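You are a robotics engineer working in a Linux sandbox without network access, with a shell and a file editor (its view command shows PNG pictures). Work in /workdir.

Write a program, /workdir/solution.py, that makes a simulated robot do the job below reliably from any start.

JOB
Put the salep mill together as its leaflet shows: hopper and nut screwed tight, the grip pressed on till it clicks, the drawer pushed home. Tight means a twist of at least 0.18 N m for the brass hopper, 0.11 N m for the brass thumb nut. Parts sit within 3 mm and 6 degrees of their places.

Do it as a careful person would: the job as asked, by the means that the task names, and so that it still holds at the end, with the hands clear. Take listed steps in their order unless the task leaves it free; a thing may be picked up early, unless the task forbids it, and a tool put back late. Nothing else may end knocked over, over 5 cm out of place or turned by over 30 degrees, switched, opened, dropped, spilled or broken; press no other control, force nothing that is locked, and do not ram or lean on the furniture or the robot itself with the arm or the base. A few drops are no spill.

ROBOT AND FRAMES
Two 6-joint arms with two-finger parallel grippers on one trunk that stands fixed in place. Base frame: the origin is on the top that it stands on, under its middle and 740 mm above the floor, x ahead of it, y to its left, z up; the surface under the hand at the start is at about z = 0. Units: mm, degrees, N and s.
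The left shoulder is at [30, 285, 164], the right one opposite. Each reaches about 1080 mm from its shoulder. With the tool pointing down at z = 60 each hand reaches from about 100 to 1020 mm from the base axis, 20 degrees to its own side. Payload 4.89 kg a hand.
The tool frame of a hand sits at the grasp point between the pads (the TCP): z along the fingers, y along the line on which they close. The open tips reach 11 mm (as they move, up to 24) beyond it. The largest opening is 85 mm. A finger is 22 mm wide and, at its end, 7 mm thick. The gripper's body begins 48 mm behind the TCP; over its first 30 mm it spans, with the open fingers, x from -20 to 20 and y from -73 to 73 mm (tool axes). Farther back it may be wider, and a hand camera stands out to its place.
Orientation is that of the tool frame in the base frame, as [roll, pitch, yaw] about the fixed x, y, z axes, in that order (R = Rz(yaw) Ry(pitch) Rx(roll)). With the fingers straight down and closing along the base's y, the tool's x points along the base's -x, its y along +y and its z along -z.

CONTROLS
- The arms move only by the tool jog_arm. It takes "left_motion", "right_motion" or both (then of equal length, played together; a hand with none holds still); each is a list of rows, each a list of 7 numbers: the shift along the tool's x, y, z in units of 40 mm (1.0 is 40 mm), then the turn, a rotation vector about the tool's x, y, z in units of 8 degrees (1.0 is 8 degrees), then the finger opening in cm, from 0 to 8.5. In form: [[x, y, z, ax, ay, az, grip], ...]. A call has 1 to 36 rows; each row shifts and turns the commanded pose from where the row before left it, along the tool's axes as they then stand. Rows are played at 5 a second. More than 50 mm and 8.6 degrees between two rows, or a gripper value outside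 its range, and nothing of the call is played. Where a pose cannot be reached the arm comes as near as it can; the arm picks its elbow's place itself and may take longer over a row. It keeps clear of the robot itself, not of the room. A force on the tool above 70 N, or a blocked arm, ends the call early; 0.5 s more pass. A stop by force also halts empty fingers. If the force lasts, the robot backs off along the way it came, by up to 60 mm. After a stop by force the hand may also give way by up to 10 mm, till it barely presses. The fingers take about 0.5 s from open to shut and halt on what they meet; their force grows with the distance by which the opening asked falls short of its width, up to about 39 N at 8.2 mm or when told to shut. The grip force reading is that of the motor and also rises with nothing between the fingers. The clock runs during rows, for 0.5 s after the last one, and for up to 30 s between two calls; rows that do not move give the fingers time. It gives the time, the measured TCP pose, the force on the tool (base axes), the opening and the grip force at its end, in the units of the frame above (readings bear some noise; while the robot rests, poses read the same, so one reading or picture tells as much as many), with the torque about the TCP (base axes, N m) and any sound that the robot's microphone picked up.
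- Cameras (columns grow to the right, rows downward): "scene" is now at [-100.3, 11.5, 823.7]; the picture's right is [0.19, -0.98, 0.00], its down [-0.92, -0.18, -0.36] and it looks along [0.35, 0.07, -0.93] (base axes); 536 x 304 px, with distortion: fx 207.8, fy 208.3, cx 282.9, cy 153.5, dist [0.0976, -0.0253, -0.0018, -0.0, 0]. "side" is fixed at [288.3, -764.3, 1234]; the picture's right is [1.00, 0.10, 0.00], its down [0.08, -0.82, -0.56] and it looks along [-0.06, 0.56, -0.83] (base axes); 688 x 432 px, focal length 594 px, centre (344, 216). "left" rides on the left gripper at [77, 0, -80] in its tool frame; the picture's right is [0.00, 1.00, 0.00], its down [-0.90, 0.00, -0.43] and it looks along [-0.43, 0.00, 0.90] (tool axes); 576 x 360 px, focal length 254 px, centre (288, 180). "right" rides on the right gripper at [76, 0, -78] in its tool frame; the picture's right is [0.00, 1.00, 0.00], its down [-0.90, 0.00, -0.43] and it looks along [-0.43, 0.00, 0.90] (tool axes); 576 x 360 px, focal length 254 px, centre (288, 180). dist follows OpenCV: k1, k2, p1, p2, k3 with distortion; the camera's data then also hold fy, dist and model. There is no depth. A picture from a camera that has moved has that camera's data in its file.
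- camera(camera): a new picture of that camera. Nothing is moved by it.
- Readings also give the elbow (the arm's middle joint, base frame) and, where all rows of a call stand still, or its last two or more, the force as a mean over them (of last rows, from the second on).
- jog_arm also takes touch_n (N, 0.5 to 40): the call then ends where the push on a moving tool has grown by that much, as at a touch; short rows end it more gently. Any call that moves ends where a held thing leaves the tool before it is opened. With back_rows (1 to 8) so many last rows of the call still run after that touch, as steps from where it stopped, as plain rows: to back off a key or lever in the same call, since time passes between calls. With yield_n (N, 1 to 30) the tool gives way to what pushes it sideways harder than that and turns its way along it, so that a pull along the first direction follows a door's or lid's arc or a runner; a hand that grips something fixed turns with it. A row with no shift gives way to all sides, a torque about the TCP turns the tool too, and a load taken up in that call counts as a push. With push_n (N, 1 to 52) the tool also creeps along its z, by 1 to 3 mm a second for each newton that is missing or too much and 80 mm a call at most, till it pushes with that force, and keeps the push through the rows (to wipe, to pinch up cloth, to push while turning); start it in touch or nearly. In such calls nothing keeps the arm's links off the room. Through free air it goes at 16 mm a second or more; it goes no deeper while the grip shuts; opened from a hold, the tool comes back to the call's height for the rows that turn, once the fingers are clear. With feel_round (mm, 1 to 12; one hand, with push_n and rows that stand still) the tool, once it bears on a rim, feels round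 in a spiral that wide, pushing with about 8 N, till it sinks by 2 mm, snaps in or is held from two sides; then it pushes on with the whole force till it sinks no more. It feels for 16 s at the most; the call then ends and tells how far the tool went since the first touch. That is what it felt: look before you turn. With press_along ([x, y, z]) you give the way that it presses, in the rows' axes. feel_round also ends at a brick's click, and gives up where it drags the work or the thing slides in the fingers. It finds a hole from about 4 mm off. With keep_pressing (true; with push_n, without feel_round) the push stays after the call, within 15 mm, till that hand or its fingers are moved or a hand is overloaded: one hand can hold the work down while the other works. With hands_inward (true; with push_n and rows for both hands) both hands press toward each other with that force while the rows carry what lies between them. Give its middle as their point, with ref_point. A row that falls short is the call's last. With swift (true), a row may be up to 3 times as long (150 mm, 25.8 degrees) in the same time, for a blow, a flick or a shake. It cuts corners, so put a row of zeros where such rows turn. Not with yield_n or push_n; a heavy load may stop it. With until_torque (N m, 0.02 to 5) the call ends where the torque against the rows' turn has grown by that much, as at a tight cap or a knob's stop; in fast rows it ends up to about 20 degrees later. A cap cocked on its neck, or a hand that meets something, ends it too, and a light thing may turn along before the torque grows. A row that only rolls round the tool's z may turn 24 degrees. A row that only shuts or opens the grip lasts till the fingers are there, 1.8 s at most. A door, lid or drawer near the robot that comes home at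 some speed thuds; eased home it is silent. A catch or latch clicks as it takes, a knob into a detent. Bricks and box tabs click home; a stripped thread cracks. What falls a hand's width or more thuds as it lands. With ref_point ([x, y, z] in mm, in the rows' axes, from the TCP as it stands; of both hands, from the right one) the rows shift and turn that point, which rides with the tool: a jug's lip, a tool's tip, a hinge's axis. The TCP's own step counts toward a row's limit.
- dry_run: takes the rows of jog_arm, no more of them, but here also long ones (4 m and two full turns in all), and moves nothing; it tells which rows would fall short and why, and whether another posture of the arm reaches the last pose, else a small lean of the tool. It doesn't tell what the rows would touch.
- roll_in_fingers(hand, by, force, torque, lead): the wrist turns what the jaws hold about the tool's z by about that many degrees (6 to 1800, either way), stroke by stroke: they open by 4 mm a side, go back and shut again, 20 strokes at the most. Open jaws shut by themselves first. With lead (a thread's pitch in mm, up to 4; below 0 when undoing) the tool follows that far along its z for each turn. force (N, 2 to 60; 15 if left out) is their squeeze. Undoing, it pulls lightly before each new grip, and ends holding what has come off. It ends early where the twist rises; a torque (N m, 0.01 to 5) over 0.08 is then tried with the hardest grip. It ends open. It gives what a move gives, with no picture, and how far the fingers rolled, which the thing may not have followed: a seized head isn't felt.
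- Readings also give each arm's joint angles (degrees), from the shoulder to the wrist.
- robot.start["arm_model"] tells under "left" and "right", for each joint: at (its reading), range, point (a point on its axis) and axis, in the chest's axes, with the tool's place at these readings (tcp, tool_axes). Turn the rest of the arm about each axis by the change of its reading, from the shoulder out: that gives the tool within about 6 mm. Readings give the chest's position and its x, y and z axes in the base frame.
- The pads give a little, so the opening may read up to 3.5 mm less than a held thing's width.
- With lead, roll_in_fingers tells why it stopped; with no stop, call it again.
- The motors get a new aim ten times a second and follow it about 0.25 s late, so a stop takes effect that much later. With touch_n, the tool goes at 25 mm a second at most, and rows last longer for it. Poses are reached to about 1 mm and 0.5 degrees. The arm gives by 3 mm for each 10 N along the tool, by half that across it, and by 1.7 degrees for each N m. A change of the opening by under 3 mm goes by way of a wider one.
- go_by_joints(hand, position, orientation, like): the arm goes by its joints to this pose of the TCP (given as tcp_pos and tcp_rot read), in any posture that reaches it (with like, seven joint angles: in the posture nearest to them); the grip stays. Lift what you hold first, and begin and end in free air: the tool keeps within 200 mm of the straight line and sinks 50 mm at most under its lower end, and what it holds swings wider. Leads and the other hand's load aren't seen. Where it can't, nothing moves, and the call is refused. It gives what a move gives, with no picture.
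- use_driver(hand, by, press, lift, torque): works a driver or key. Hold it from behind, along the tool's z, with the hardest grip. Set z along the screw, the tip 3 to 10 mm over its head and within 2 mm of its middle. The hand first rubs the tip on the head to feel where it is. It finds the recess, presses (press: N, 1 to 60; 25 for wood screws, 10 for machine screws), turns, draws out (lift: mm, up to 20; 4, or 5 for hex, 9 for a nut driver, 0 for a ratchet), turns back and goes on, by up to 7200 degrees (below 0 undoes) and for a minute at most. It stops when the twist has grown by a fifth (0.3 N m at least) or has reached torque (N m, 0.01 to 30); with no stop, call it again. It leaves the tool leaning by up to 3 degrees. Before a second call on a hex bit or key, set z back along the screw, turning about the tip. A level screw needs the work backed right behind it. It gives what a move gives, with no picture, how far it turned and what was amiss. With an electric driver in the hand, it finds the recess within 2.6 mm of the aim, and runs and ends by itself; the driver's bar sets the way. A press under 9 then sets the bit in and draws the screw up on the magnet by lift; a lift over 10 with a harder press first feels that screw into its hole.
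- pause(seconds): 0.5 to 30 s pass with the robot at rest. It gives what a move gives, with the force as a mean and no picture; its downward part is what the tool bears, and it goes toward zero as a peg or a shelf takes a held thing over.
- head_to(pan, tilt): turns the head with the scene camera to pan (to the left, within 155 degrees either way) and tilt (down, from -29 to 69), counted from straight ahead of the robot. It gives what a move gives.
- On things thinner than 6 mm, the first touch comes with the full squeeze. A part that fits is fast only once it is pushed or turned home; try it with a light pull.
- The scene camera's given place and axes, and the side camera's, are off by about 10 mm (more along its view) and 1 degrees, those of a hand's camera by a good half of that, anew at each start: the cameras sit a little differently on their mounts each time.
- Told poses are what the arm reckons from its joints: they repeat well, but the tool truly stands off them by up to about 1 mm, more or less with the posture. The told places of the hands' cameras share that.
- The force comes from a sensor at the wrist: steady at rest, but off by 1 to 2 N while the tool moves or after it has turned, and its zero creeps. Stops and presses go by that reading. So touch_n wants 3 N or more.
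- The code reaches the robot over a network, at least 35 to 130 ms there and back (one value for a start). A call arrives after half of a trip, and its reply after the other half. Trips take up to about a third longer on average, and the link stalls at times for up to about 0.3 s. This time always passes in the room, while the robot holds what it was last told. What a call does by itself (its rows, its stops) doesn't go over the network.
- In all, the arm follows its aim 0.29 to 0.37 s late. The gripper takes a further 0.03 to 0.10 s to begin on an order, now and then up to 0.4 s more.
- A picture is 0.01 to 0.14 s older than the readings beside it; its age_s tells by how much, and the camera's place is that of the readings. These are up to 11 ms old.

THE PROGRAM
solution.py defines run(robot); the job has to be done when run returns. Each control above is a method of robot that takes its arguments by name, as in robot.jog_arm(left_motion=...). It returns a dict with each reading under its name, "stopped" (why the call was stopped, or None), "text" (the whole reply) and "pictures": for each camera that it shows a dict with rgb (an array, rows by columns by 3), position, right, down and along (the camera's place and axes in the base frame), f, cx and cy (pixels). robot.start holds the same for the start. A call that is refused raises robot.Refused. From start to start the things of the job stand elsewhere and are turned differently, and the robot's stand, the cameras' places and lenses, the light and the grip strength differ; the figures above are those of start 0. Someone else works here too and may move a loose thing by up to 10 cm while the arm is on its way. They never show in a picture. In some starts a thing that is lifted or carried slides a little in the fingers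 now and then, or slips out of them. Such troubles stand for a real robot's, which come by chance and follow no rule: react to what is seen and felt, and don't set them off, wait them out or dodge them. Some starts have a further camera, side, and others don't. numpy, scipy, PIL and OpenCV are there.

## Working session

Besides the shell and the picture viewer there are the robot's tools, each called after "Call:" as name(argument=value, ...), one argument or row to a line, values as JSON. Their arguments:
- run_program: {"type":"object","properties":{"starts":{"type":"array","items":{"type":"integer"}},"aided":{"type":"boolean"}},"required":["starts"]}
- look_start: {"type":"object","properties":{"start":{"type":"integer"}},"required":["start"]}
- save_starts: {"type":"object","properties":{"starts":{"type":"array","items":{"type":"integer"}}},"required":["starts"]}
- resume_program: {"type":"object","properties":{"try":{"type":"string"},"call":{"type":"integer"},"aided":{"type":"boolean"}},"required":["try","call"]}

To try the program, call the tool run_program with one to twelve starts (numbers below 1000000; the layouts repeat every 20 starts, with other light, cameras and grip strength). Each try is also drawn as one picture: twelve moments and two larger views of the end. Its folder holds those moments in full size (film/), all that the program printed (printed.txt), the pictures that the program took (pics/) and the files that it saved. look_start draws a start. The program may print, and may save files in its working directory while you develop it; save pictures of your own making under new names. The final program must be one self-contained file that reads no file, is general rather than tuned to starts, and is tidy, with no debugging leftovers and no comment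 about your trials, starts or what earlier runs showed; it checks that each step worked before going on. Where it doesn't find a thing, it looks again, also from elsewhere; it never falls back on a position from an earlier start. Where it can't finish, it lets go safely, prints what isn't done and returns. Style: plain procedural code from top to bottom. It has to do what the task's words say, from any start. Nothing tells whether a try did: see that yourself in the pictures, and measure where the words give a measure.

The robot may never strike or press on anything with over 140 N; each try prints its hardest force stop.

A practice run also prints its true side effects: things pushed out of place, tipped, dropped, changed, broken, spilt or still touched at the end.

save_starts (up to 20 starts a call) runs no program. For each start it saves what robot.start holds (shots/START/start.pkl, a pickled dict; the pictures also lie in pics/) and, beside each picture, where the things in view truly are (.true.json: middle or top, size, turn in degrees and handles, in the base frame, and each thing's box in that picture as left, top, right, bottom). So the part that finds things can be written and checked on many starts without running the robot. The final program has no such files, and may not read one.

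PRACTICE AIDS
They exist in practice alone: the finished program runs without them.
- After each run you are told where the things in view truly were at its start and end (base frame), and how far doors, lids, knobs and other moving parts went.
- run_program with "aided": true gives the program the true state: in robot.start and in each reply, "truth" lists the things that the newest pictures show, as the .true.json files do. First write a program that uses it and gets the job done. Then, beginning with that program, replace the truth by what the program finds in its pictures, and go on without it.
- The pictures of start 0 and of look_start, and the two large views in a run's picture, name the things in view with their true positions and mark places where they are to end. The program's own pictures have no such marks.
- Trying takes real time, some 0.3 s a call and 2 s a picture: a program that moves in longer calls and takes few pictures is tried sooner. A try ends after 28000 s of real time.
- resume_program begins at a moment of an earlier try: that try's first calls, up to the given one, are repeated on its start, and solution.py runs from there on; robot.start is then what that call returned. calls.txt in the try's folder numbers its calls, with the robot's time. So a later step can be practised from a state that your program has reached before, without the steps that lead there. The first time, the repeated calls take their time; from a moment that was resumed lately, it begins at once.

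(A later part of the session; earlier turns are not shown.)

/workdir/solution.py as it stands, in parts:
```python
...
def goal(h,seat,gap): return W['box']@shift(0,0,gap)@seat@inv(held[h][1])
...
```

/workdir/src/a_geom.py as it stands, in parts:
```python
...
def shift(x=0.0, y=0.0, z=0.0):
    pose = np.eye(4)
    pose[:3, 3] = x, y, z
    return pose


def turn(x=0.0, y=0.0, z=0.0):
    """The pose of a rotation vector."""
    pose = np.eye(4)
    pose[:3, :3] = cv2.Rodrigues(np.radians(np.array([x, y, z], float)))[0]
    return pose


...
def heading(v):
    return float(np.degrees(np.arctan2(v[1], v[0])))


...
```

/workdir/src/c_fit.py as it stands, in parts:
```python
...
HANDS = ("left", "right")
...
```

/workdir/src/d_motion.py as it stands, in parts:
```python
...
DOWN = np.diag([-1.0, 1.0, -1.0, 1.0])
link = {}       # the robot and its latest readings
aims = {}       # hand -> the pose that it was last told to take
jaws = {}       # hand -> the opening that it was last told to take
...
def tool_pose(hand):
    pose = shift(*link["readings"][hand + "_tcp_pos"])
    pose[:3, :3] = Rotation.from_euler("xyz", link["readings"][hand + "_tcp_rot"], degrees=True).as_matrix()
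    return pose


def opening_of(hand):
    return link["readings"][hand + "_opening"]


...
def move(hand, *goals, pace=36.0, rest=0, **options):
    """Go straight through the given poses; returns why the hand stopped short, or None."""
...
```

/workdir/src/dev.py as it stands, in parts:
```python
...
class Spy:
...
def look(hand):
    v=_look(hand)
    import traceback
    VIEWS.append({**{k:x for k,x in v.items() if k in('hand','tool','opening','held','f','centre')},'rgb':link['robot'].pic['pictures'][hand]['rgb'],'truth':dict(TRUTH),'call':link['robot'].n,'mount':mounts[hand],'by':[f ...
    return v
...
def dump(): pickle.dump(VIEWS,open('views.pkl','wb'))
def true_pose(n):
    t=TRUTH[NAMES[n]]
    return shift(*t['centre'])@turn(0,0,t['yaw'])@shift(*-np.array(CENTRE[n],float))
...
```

View /workdir/tmp/m.png

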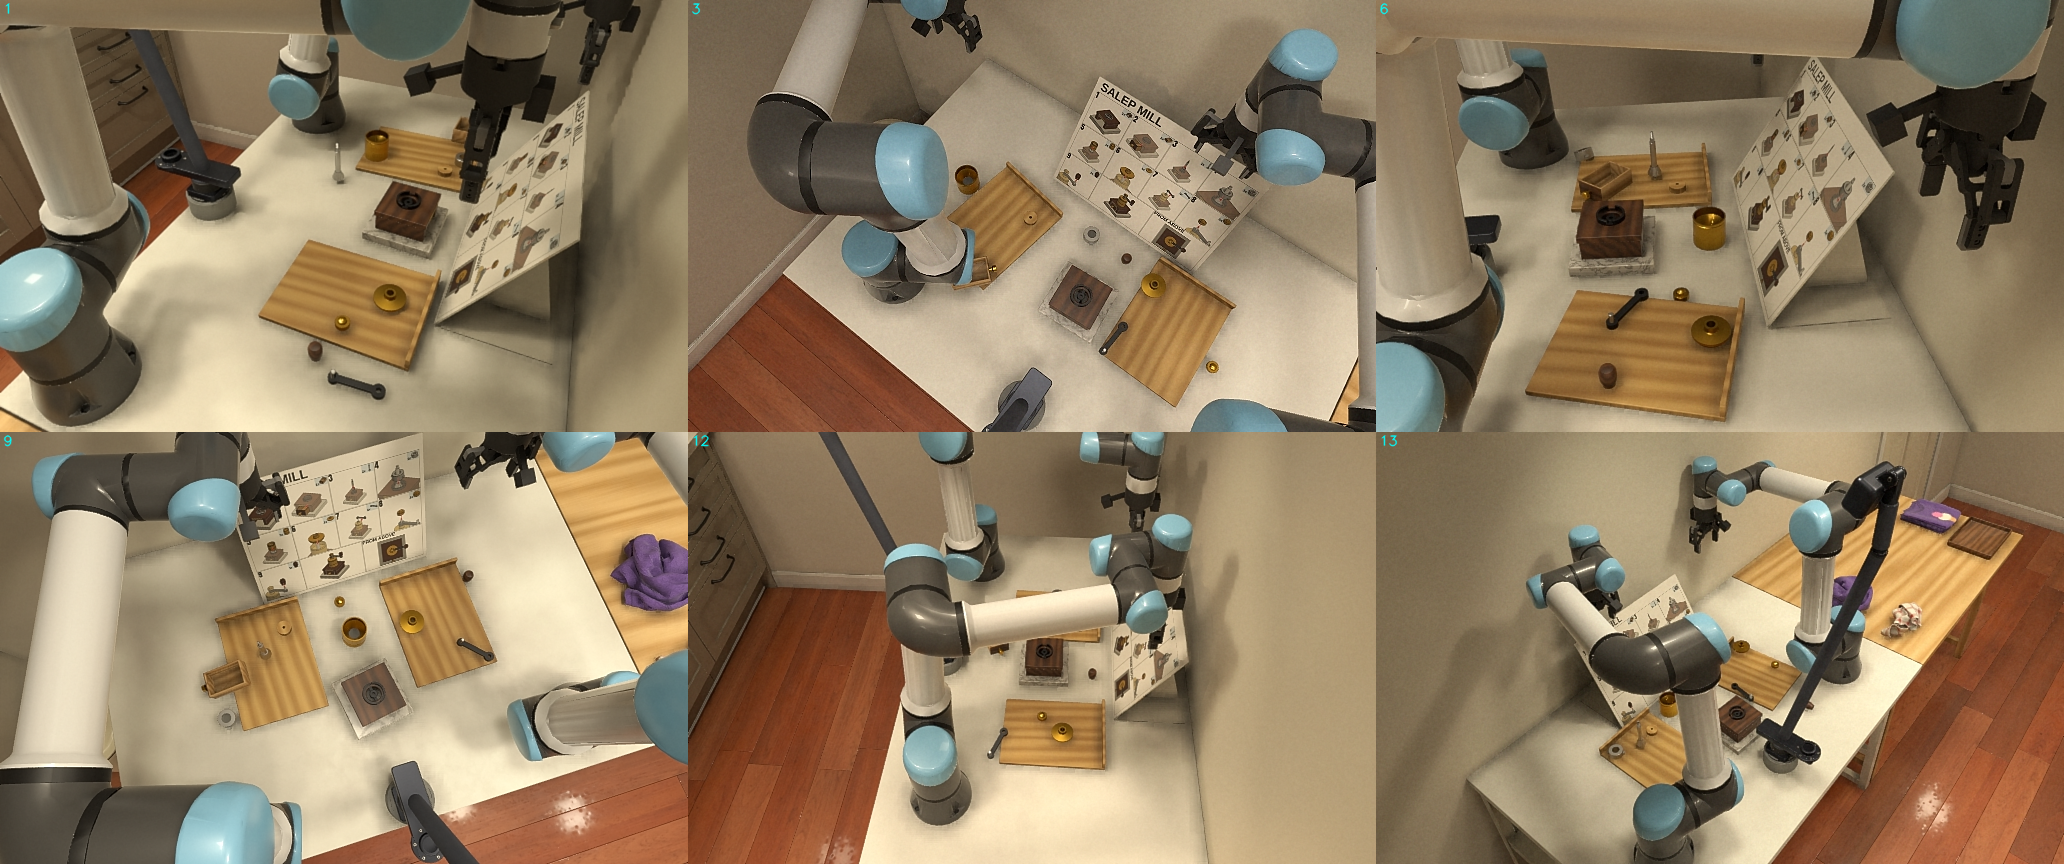

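```bash
cd /workdir && cat > src/test5.py <<'E'
HOME={'left':shift(330,480,330)@DOWN,'right':shift(330,-480,330)@DOWN}
def at(p,yaw): return shift(*p)@turn(0,0,yaw)@DOWN
def travel(h,goal,z=0):
    a=aims[h].copy();a[2,3]=max(z,a[2,3]);b=goal.copy();b[2,3]=max(z,b[2,3])
    ya,yb=heading(-a[:3,0]),heading(-b[:3,0])
    move(h,a,at((a[:3,3]+b[:3,3])/2,(ya+yb)/2),b,goal,rest=1)
def begin(robot):
    link.update(robot=Spy(robot),readings=robot.start)
    for h in HANDS: aims[h]=tool_pose(h);jaws[h]=min(85,opening_of(h))
def run(robot):
    begin(robot)
    try:
        for h in HANDS: jaws[h]=30;travel(h,HOME[h],360)
        for h,s in (('right',-1),('left',1)):
            for p,yaw in(((440,330,310),60),((330,200,280),125),((270,300,280),0),((240,60,280),-10),((420,200,310),-110)):
                travel(h,at((p[0],s*p[1],p[2]),s*yaw));look(h)
            b=true_pose('box')
            for yaw,z,dy in((-70,150,60),(0,200,0),(70,150,-60)):
                travel(h,at(b[:3,3]+[0,0,z],s*yaw)@shift(-20,s*dy));look(h)
            travel(h,HOME[h],250)
    finally: dump()
E
cat src/a_geom.py src/b_models.py src/c_fit.py src/d_motion.py src/dev.py src/test5.py > solution.py
```

```text
(no output)
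```

Call:
run_program(
  starts=[1,6,12,13],
  aided=true,
)

```text
start 1: the program ran to its end; ended at 71 s after 36 calls; force stops 0; side effects: none; picture: runs/011_start1/film.png
truly, at the start (base frame, mm): mill box middle [412.0, 94.0, 40.0], turned 88.0 degrees; powder drawer middle [457.0, 487.0, 22.0], turned 179.0 degrees; burr spindle middle [219.0, 186.0, 53.0], turned 146.0 degrees; ring burr middle [475.0, 349.0, 20.0], turned 127.0 degrees; hopper cover middle [443.0, -107.0, 21.0], turned 14.0 degrees; mill crank middle [445.0, -275.0, 13.0], turned -176.0 degrees; brass hopper middle [270.0, 305.0, 38.0], turned 133.0 degrees; brass thumb nut middle [387.0, -188.0, 20.0], turned 23.0 degrees; wooden grip middle [367.0, -252.0, 16.0], turned -117.0 degrees; mill leaflet middle [623.0, 87.0, 133.0], turned -90.0 degrees; crank board middle [378.0, -122.0, 16.0], turned -90.0 degrees; burr board middle [372.0, 343.0, 16.0], turned -88.0 degrees
truly, at the end (base frame, mm): mill box middle [412.0, 94.0, 40.0], turned 88.0 degrees; powder drawer middle [457.0, 487.0, 22.0], turned 179.0 degrees; burr spindle middle [219.0, 186.0, 53.0], turned 146.0 degrees; ring burr middle [475.0, 349.0, 20.0], turned 127.0 degrees; hopper cover middle [443.0, -107.0, 21.0], turned 14.0 degrees; mill crank middle [445.0, -275.0, 13.0], turned -176.0 degrees; brass hopper middle [270.0, 305.0, 38.0], turned 133.0 degrees; brass thumb nut middle [387.0, -188.0, 20.0], turned 23.0 degrees; wooden grip middle [367.0, -252.0, 16.0], turned -117.0 degrees; purple t-shirt middle [317.0, -645.0, 29.0], its own corners (two of the hem, then the upper outer ends) [[338.0, -596.0, 2.0], [332.0, -662.0, 1.0], [336.0, -728.0, 1.0], [280.0, -579.0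, 1.0]], the middle of its top edge [306.0, -697.0, 24.0], 20% lying open; burr board middle [372.0, 343.0, 16.0], turned -88.0 degrees

start 6: the program ran to its end; ended at 74 s after 36 calls; force stops 0; side effects: none; picture: runs/011_start6/film.png
truly, at the start (base frame, mm): mill box middle [245.0, 46.0, 40.0], turned -93.0 degrees; powder drawer middle [221.0, 226.0, 27.0], turned -40.0 degrees; burr spindle middle [323.0, 262.0, 63.0], turned 86.0 degrees; ring burr middle [174.0, 368.0, 17.0], turned 109.0 degrees; hopper cover middle [388.0, -184.0, 21.0], turned 1.0 degrees; mill crank middle [268.0, -119.0, 23.0], turned -128.0 degrees; brass hopper middle [412.0, 51.0, 28.0], turned 150.0 degrees; brass thumb nut middle [351.0, -93.0, 10.0], turned 153.0 degrees; wooden grip middle [243.0, -254.0, 26.0], turned -169.0 degrees; mill leaflet middle [572.0, 35.0, 133.0], turned -91.0 degrees; burr board middle [298.0, 265.0, 16.0], turned -92.0 degrees
truly, at the end (base frame, mm): mill box middle [245.0, 46.0, 40.0], turned -93.0 degrees; powder drawer middle [221.0, 226.0, 27.0], turned -40.0 degrees; burr spindle middle [323.0, 262.0, 63.0], turned 86.0 degrees; ring burr middle [174.0, 368.0, 17.0], turned 109.0 degrees; hopper cover middle [388.0, -184.0, 21.0], turned 1.0 degrees; mill crank middle [268.0, -119.0, 23.0], turned -128.0 degrees; brass hopper middle [412.0, 51.0, 28.0], turned 150.0 degrees; brass thumb nut middle [351.0, -93.0, 10.0], turned 153.0 degrees; wooden grip middle [243.0, -254.0, 26.0], turned -169.0 degrees; purple t-shirt middle [268.0, -695.0, 29.0], its own corners (two of the hem, then the upper outer ends) [[288.0, -646.0, 2.0], [283.0, -712.0, 1.0], [286.0, -778.0, 1.0], [230.0, -629.0, 1.0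]], the middle of its top edge [257.0, -747.0, 24.0], 20% lying open; burr board middle [298.0, 265.0, 16.0], turned -92.0 degrees; crank board middle [289.0, -193.0, 16.0], turned -106.0 degrees

start 12: the program ran to its end; ended at 73 s after 36 calls; force stops 0; side effects: none; picture: runs/011_start12/film.png
truly, at the start (base frame, mm): mill box middle [291.0, 2.0, 40.0], turned -89.0 degrees; powder drawer middle [142.0, 83.0, 17.0], turned 24.0 degrees; burr spindle middle [109.0, 212.0, 10.0], turned -110.0 degrees; ring burr middle [317.0, 277.0, 20.0], turned 111.0 degrees; hopper cover middle [351.0, -227.0, 21.0], turned 0.0 degrees; mill crank middle [183.0, -268.0, 19.0], turned -113.0 degrees; brass hopper middle [303.0, 145.0, 38.0], turned 6.0 degrees; brass thumb nut middle [295.0, -181.0, 20.0], turned 165.0 degrees; wooden grip middle [429.0, -26.0, 16.0], turned 112.0 degrees; mill leaflet middle [582.0, 41.0, 133.0], turned -90.0 degrees; burr board middle [318.0, 205.0, 16.0], turned -91.0 degrees; crank board middle [328.0, -222.0, 16.0], turned -90.0 degrees
truly, at the end (base frame, mm): mill box middle [291.0, 2.0, 40.0], turned -89.0 degrees; powder drawer middle [142.0, 83.0, 17.0], turned 24.0 degrees; burr spindle middle [109.0, 212.0, 10.0], turned -110.0 degrees; ring burr middle [317.0, 277.0, 20.0], turned 111.0 degrees; hopper cover middle [351.0, -227.0, 21.0], turned 0.0 degrees; mill crank middle [183.0, -268.0, 19.0], turned -113.0 degrees; brass hopper middle [303.0, 145.0, 38.0], turned 6.0 degrees; brass thumb nut middle [295.0, -181.0, 20.0], turned 165.0 degrees; wooden grip middle [429.0, -26.0, 16.0], turned 112.0 degrees; purple t-shirt middle [267.0, -745.0, 29.0], its own corners (two of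 the hem, then the upper outer ends) [[288.0, -696.0, 2.0], [282.0, -762.0, 1.0], [286.0, -828.0, 1.0], [230.0, -679.0, 1.0]], the middle of its top edge [256.0, -797.0, 24.0], 20% lying open; crank board middle [328.0, -222.0, 16.0], turned -90.0 degrees; burr board middle [318.0, 205.0, 16.0], turned -91.0 degrees

start 13: the program ran to its end; ended at 74 s after 36 calls; force stops 0; side effects: none; picture: runs/011_start13/film.png
truly, at the start (base frame, mm): mill box middle [164.0, -10.0, 40.0], turned 84.0 degrees; powder drawer middle [107.0, 168.0, 22.0], turned -108.0 degrees; burr spindle middle [338.0, 213.0, 63.0], turned 158.0 degrees; ring burr middle [372.0, 280.0, 20.0], turned -143.0 degrees; hopper cover middle [360.0, -292.0, 21.0], turned 6.0 degrees; mill crank middle [232.0, -129.0, 23.0], turned 172.0 degrees; brass hopper middle [370.0, 59.0, 28.0], turned -11.0 degrees; brass thumb nut middle [220.0, -289.0, 20.0], turned -82.0 degrees; wooden grip middle [43.0, -213.0, 12.0], turned 90.0 degrees; mill leaflet middle [520.0, -7.0, 133.0], turned -90.0 degrees; burr board middle [278.0, 208.0, 16.0], turned -90.0 degrees
truly, at the end (base frame, mm): mill box middle [164.0, -10.0, 40.0], turned 84.0 degrees; powder drawer middle [107.0, 168.0, 22.0], turned -108.0 degrees; burr spindle middle [338.0, 213.0, 63.0], turned 158.0 degrees; ring burr middle [372.0, 280.0, 20.0], turned -143.0 degrees; hopper cover middle [360.0, -292.0, 21.0], turned 6.0 degrees; mill crank middle [232.0, -129.0, 23.0], turned 172.0 degrees; brass hopper middle [370.0, 59.0, 28.0], turned -11.0 degrees; brass thumb nut middle [220.0, -289.0, 20.0], turned -82.0 degrees; wooden grip middle [43.0, -213.0, 12.0], turned 90.0 degrees; purple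 t-shirt middle [217.0, -745.0, 29.0], its own corners (two of the hem, then the upper outer ends) [[238.0, -696.0, 2.0], [232.0, -762.0, 1.0], [236.0, -828.0, 1.0], [180.0, -679.0, 1.0]], the middle of its top edge [206.0, -797.0, 24.0], 20% lying open; crank board middle [263.0, -218.0, 16.0], turned -84.0 degrees; burr board middle [278.0, 208.0, 16.0], turned -90.0 degrees
```

```bash
cd /workdir; ls -la --time-style=full-iso runs/*/views.pkl | tail -4; cut -c1-400 runs/011*/log.txt | grep -v camera; grep -h "reach\|stopped" runs/01[2-4]*/log.txt
```

```text
-rw-r--r-- 1 agent agent  9993742 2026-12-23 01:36:22.357337776 +0000 runs/011_start1/views.pkl
-rw-r--r-- 1 agent agent  9990531 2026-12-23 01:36:25.137337651 +0000 runs/011_start12/views.pkl
-rw-r--r-- 1 agent agent  9990636 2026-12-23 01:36:26.065337610 +0000 runs/011_start13/views.pkl
-rw-r--r-- 1 agent agent  9990494 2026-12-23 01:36:26.545337588 +0000 runs/011_start6/views.pkl
1 jog_arm {'left_motion': 15} 3.7 [329.3, 479.6, 330.2] [-179.9, -0.2, 180.0] [0.3, -0.3, -0.1] [0.04, 0.02, -0.01] 30.5 0.0 
2 jog_arm {'right_motion': 15} 7.3 [329.8, -479.7, 330.2] [179.8, 0.0, 180.0] [-0.5, -0.1, 0.2] [0.02, -0.07, 0.01] 30.0 0.1 
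3 jog_arm {'right_motion': 11} 10.2 [440.4, -329.5, 310.0] [179.8, 0.1, 120.1] [-0.4, -1.3, 0.8] [0.11, -0.1, -0.02] 30.0 0.2 
5 jog_arm {'right_motion': 13} 13.5 [330.1, -199.9, 279.7] [-179.8, 0.1, 55.1] [-0.2, -2.1, 1.1] [0.2, -0.1, -0.03] 30.0 0.0 
7 jog_arm {'right_motion': 19} 18.0 [270.1, -299.7, 280.2] [180.0, -0.1, 179.9] [-0.4, -0.3, 0.0] [0.06, -0.04, -0.01] 30.0 0.1 
9 jog_arm {'right_motion': 11} 20.9 [239.8, -59.9, 279.8] [-179.8, -0.1, -169.9] [-0.2, -0.9, -0.3] [0.15, -0.05, 0.0] 30.0 0.0 
11 jog_arm {'right_motion': 17} 25.0 [419.7, -199.8, 309.3] [-179.7, -0.2, -69.9] [-0.6, 0.3, -1.1] [0.06, -0.03, 0.02] 30.0 0.0 
13 jog_arm {'right_motion': 13} 28.3 [474.9, 92.1, 149.4] [179.8, 0.0, -110.0] [-0.8, 0.5, -0.2] [0.01, -0.09, 0.0] 30.0 0.1 
15 jog_arm {'right_motion': 13} 31.6 [431.8, 93.8, 199.8] [-179.9, 0.0, 179.9] [0.1, -0.9, 0.1] [0.14, 0.02, -0.01] 30.0 0.0 
17 jog_arm {'right_motion': 13} 35.0 [476.0, 95.4, 149.2] [-179.8, 0.0, 109.8] [-0.8, -1.4, 0.9] [0.13, -0.16, -0.03] 30.0 0.1 
19 jog_arm {'right_motion': 23} 40.3 [329.5, -480.2, 328.1] [179.7, 0.1, -179.9] [-0.4, -0.3, 0.2] [0.05, -0.04, -0.01] 30.0 0.1 
20 jog_arm {'left_motion': 11} 43.1 [439.7, 329.4, 309.6] [-179.7, 0.0, -119.9] [-5.2, -0.4, -1.5] [0.09, -0.79, 0.0] 30.5 0.2 
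22 jog_arm {'left_motion': 13} 46.4 [330.2, 199.9, 280.0] [179.9, 0.1, -55.0] [-8.9, -0.8, -1.9] [0.17, -1.31, -0.01] 30.5 0.1 
24 jog_arm {'left_motion': 19} 51.1 [270.1, 299.5, 280.0] [180.0, 0.1, 180.0] [0.2, 0.0, -0.8] [0.01, 0.02, -0.02] 30.5 0.0 
26 jog_arm {'left_motion': 11} 54.0 [239.7, 59.5, 279.4] [179.9, 0.0, 170.1] [0.9, 0.0, 0.2] [0.0, 0.12, -0.02] 30.5 0.1 
28 jog_arm {'left_motion': 17} 58.1 [420.7, 200.0, 310.1] [179.7, -0.1, 69.8] [8.9, 0.4, 1.5] [-0.1, 1.28, -0.03] 30.5 0.0 
30 jog_arm {'left_motion': 9} 60.6 [474.9, 95.4, 150.3] [-179.8, 0.0, 109.8] [6.5, 0.6, 0.4] [-0.12, 0.94, -0.02] 30.5 0.0 
32 jog_arm {'left_motion': 13} 63.9 [431.7, 93.9, 200.6] [180.0, -0.1, -179.7] [0.7, -0.2, -1.2] [0.02, 0.09, -0.02] 30.5 0.1 
34 jog_arm {'left_motion': 13} 67.2 [474.9, 92.2, 150.2] [179.8, -0.1, -110.1] [-6.0, -0.3, -1.0] [0.08, -0.89, 0.0] 30.5 0.1 
36 jog_arm {'left_motion': 17} 71.3 [329.0, 479.2, 331.6] [-180.0, 0.0, 179.9] [0.0, 0.5, -0.3] [-0.08, -0.01, -0.01] 30.5 0.0 
1 jog_arm {'left_motion': 13} 3.4 [330.6, 480.0, 329.7] [-179.9, -0.1, -180.0] [0.3, -0.4, 0.8] [0.06, 0.05, 0.01] 29.9 0.1 
2 jog_arm {'right_motion': 15} 7.2 [329.7, -480.3, 330.4] [180.0, 0.0, 180.0] [-0.2, -0.3, 0.1] [0.05, -0.02, 0.01] 30.4 0.0 
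3 jog_arm {'right_motion': 11} 10.1 [439.7, -329.6, 310.0] [180.0, 0.3, 119.8] [0.1, 0.5, 0.8] [-0.1, 0.02, -0.02] 30.4 0.1 
5 jog_arm {'right_motion': 13} 13.5 [329.4, -200.8, 280.4] [-179.9, -0.2, 55.3] [1.6, 0.7, 1.8] [-0.12, 0.21, -0.01] 30.4 0.1 
7 jog_arm {'right_motion': 19} 18.1 [270.1, -299.8, 280.3] [179.9, -0.1, 179.6] [-0.3, 0.8, -0.3] [-0.11, -0.03, -0.01] 30.4 0.1 
9 jog_arm {'right_motion': 11} 21.1 [239.2, -59.6, 279.7] [-179.8, 0.1, -170.1] [-0.2, -0.6, -0.2] [0.09, -0.03, 0.0] 30.4 0.0 
11 jog_arm {'right_motion': 17} 25.3 [420.2, -199.8, 309.6] [-179.9, 0.0, -70.0] [-1.3, -0.5, -1.5] [0.09, -0.17, 0.03] 30.4 0.0 
13 jog_arm {'right_motion': 11} 28.4 [353.0, 0.4, 150.0] [179.7, 0.0, -110.0] [-1.4, -0.6, -0.9] [0.08, -0.19, 0.0] 30.4 0.0 
15 jog_arm {'right_motion': 13} 31.8 [310.7, 1.8, 200.2] [179.9, 0.2, -180.0] [0.3, -0.2, -0.3] [0.02, 0.04, -0.01] 30.4 0.0 
17 jog_arm {'right_motion': 13} 35.2 [354.2, 3.2, 150.3] [179.9, 0.2, 110.2] [0.2, -0.2, 1.3] [0.02, 0.03, -0.02] 30.4 0.2 
19 jog_arm {'right_motion': 19} 39.8 [330.5, -480.1, 329.8] [-179.9, 0.1, -179.9] [0.0, 0.0, -0.1] [-0.01, 0.01, 0.0] 30.4 0.0 
20 jog_arm {'left_motion': 11} 42.7 [440.5, 329.9, 309.8] [179.9, 0.1, -119.9] [-3.7, -0.5, 4.2] [0.16, -0.5, 0.07] 29.9 0.1 
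22 jog_arm {'left_motion': 13} 46.1 [329.8, 199.8, 279.9] [-179.8, 0.0, -55.0] [-5.4, -0.3, 6.8] [0.21, -0.68, 0.11] 29.9 0.1 
24 jog_arm {'left_motion': 19} 50.9 [269.7, 300.0, 279.4] [179.9, 0.2, 180.0] [0.6, 0.0, 0.6] [0.01, 0.08, 0.01] 29.9 0.0 
26 jog_arm {'left_motion': 11} 53.9 [240.2, 59.9, 279.9] [-179.9, -0.3, 170.2] [0.5, 0.5, 0.0] [-0.09, 0.07, 0.0] 29.9 0.0 
28 jog_arm {'left_motion': 17} 58.1 [420.1, 199.9, 310.5] [-179.9, 0.2, 69.8] [4.9, -0.2, -4.9] [-0.13, 0.64, -0.09] 29.9 0.1 
30 jog_arm {'left_motion': 11} 61.1 [353.8, 3.6, 149.8] [179.9, 0.3, 110.0] [4.5, 0.5, -3.5] [-0.18, 0.6, -0.06] 29.9 0.0 
32 jog_arm {'left_motion': 13} 64.5 [311.7, 2.3, 199.8] [179.9, -0.3, 180.0] [0.4, -0.3, 0.4] [0.04, 0.05, 0.0] 29.9 0.1 
34 jog_arm {'left_motion': 13} 67.9 [354.3, -0.6, 149.8] [179.9, 0.0, -110.3] [-4.3, 0.1, 4.5] [0.09, -0.56, 0.07] 29.9 0.1 
36 jog_arm {'left_motion': 19} 72.5 [328.4, 480.0, 329.8] [-179.9, 0.3, -179.9] [0.3, 0.0, 0.5] [-0.01, 0.03, 0.02] 29.9 0.0 
1 jog_arm {'left_motion': 16} 3.9 [329.4, 480.3, 329.9] [-179.9, 0.0, -180.0] [0.2, 0.0, 1.2] [0.01, 0.04, 0.02] 30.0 0.0 
2 jog_arm {'right_motion': 13} 7.2 [329.3, -479.2, 329.9] [180.0, 0.0, -180.0] [0.5, 0.4, 0.3] [-0.05, 0.07, 0.01] 30.0 0.1 
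3 jog_arm {'right_motion': 11} 10.1 [439.1, -329.9, 310.3] [-179.8, -0.1, 119.9] [1.0, -2.6, 1.6] [0.32, 0.14, -0.03] 30.0 0.1 
5 jog_arm {'right_motion': 13} 13.6 [330.3, -200.7, 280.1] [179.9, 0.1, 54.9] [0.6, -4.7, 2.7] [0.57, 0.07, -0.07] 30.0 0.0 
7 jog_arm {'right_motion': 19} 18.2 [270.6, -300.2, 279.3] [179.6, 0.1, 179.8] [0.0, 0.4, -0.2] [-0.06, 0.01, 0.01] 30.0 0.0 
9 jog_arm {'right_motion': 11} 21.3 [239.4, -59.9, 279.3] [180.0, 0.1, -170.0] [0.4, 0.4, 0.3] [-0.05, 0.03, 0.01] 30.0 0.1 
11 jog_arm {'right_motion': 17} 25.5 [419.3, -199.8, 311.1] [-179.9, 0.1, -70.3] [-1.1, 4.9, -2.4] [-0.63, -0.15, 0.07] 30.0 0.1 
13 jog_arm {'right_motion': 13} 29.0 [226.9, -12.8, 149.9] [-179.8, -0.2, -110.0] [0.1, 3.3, -1.4] [-0.42, 0.01, 0.05] 30.0 0.1 
15 jog_arm {'right_motion': 13} 32.4 [184.1, -10.6, 199.6] [-179.9, 0.0, -179.9] [0.2, 0.1, -0.3] [-0.02, 0.02, 0.01] 30.0 0.0 
17 jog_arm {'right_motion': 13} 35.9 [226.9, -9.0, 150.0] [-179.8, 0.0, 110.4] [0.2, -3.2, 2.2] [0.39, 0.02, -0.04] 30.0 0.0 
19 jog_arm {'right_motion': 19} 40.5 [329.3, -480.8, 329.2] [180.0, 0.0, 179.9] [-0.2, -0.1, 0.9] [0.01, -0.02, -0.01] 30.0 0.1 
20 jog_arm {'left_motion': 11} 43.5 [440.8, 330.0, 310.0] [180.0, 0.0, -120.1] [1.2, 3.5, -2.2] [-0.53, 0.29, 0.04] 30.0 0.1 
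22 jog_arm {'left_motion': 13} 46.9 [329.7, 200.2, 279.9] [-180.0, 0.0, -55.0] [2.0, 6.5, -3.6] [-0.98, 0.51, 0.07] 30.0 0.1 
24 jog_arm {'left_motion': 19} 51.5 [270.0, 300.0, 279.8] [180.0, 0.0, 180.0] [0.8, 0.3, 1.1] [-0.04, 0.12, 0.0] 30.0 0.0 
26 jog_arm {'left_motion': 11} 54.6 [240.1, 60.1, 279.4] [180.0, -0.3, 170.0] [-0.1, 0.7, 1.3] [-0.1, -0.01, 0.0] 30.0 0.1 
28 jog_arm {'left_motion': 17} 58.8 [419.5, 200.5, 310.4] [179.9, 0.2, 69.9] [-1.8, -4.3, 6.6] [0.67, -0.46, -0.04] 30.0 0.2 
30 jog_arm {'left_motion': 13} 62.3 [227.3, -8.1, 150.4] [179.8, -0.1, 110.1] [-1.3, -3.0, 4.9] [0.48, -0.33, -0.04] 30.0 0.1 
32 jog_arm {'left_motion': 13} 65.7 [184.3, -10.3, 200.2] [180.0, 0.2, 179.9] [0.8, 0.5, 0.2] [-0.07, 0.12, 0.0] 30.0 0.2 
34 jog_arm {'left_motion': 13} 69.2 [227.4, -11.5, 150.5] [179.8, 0.1, -110.0] [1.0, 4.2, -1.7] [-0.65, 0.28, 0.04] 30.0 0.0 
36 jog_arm {'left_motion': 21} 74.2 [329.9, 480.2, 329.7] [179.9, -0.1, 179.9] [0.6, -0.5, 1.0] [0.06, 0.06, 0.02] 30.0 0.0 
1 jog_arm {'left_motion': 15} 3.8 [329.8, 480.2, 330.1] [-179.9, -0.1, 180.0] [0.0, -0.5, -0.2] [0.05, -0.01, 0.01] 30.5 0.0 
2 jog_arm {'right_motion': 14} 7.3 [328.8, -480.2, 329.6] [-180.0, 0.0, -179.9] [0.5, 0.7, 1.2] [-0.11, 0.06, 0.01] 30.0 0.0 
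3 jog_arm {'right_motion': 11} 10.3 [440.1, -329.5, 310.1] [179.9, 0.2, 120.0] [0.3, -2.9, -1.5] [0.46, -0.03, -0.03] 30.0 0.1 
5 jog_arm {'right_motion': 13} 13.7 [330.3, -199.7, 279.8] [179.9, 0.2, 55.0] [1.2, -5.6, -2.7] [0.9, 0.05, -0.02] 30.0 0.1 
7 jog_arm {'right_motion': 19} 18.4 [269.7, -299.9, 279.3] [180.0, 0.2, 179.9] [0.3, 0.4, 0.4] [-0.07, 0.05, 0.0] 30.0 0.0 
9 jog_arm {'right_motion': 11} 21.4 [239.8, -59.6, 280.2] [179.9, -0.2, -170.2] [-0.3, 0.6, 0.3] [-0.11, -0.05, 0.01] 30.0 0.0 
11 jog_arm {'right_motion': 17} 25.7 [419.9, -200.0, 309.8] [180.0, 0.2, -70.0] [-1.6, 5.0, 3.7] [-0.81, -0.14, 0.02] 30.0 0.1 
13 jog_arm {'right_motion': 13} 29.1 [308.1, 44.2, 150.0] [180.0, 0.1, -109.7] [0.1, 3.1, 3.1] [-0.52, 0.05, 0.02] 30.0 0.0 
15 jog_arm {'right_motion': 13} 32.6 [265.2, 46.4, 199.5] [-179.9, -0.2, -180.0] [0.2, 0.0, 0.3] [0.01, 0.03, -0.01] 30.0 0.1 
17 jog_arm {'right_motion': 13} 36.0 [308.5, 47.4, 149.9] [179.9, -0.1, 109.9] [0.9, -3.1, -1.5] [0.51, 0.07, -0.01] 30.0 0.1 
19 jog_arm {'right_motion': 21} 41.0 [329.3, -480.3, 330.0] [-179.8, -0.1, 179.8] [0.1, 0.2, 0.1] [-0.03, 0.03, 0.0] 30.0 0.1 
20 jog_arm {'left_motion': 11} 44.1 [439.6, 329.4, 309.8] [180.0, 0.3, -120.0] [-2.4, 1.1, 3.1] [-0.1, -0.3, 0.07] 30.5 0.0 
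22 jog_arm {'left_motion': 13} 47.5 [329.9, 199.9, 279.7] [179.9, 0.2, -55.2] [-2.9, 2.3, 4.9] [-0.22, -0.33, 0.12] 30.5 0.1 
24 jog_arm {'left_motion': 19} 52.1 [270.4, 300.4, 279.4] [-179.7, 0.1, -179.9] [-0.2, -0.6, -0.4] [0.09, -0.02, 0.0] 30.5 0.1 
26 jog_arm {'left_motion': 11} 55.2 [239.4, 59.7, 279.4] [-179.9, 0.0, 170.1] [0.2, -0.7, -0.1] [0.1, 0.03, -0.01] 30.5 0.0 
28 jog_arm {'left_motion': 17} 59.5 [420.0, 200.1, 311.0] [-180.0, 0.1, 69.9] [2.5, -2.6, -4.2] [0.25, 0.27, -0.1] 30.5 0.0 
30 jog_arm {'left_motion': 11} 62.5 [307.7, 47.7, 150.5] [179.7, 0.0, 109.9] [2.3, -2.2, -2.7] [0.24, 0.27, -0.05] 30.5 0.0 
32 jog_arm {'left_motion': 13} 65.9 [265.4, 45.8, 200.2] [180.0, 0.0, 179.6] [0.2, 0.1, 0.4] [0.0, 0.04, -0.01] 30.5 0.1 
34 jog_arm {'left_motion': 13} 69.4 [308.6, 44.0, 150.1] [179.9, 0.0, -110.0] [-1.8, 1.2, 3.0] [-0.1, -0.19, 0.07] 30.5 0.1 
36 jog_arm {'left_motion': 19} 74.0 [329.3, 480.2, 330.1] [-179.7, -0.1, -179.8] [-0.2, -0.8, -0.3] [0.1, -0.03, 0.01] 30.5 0.1 grep: runs/01[2-4]*/log.txt: No such file or directory
```

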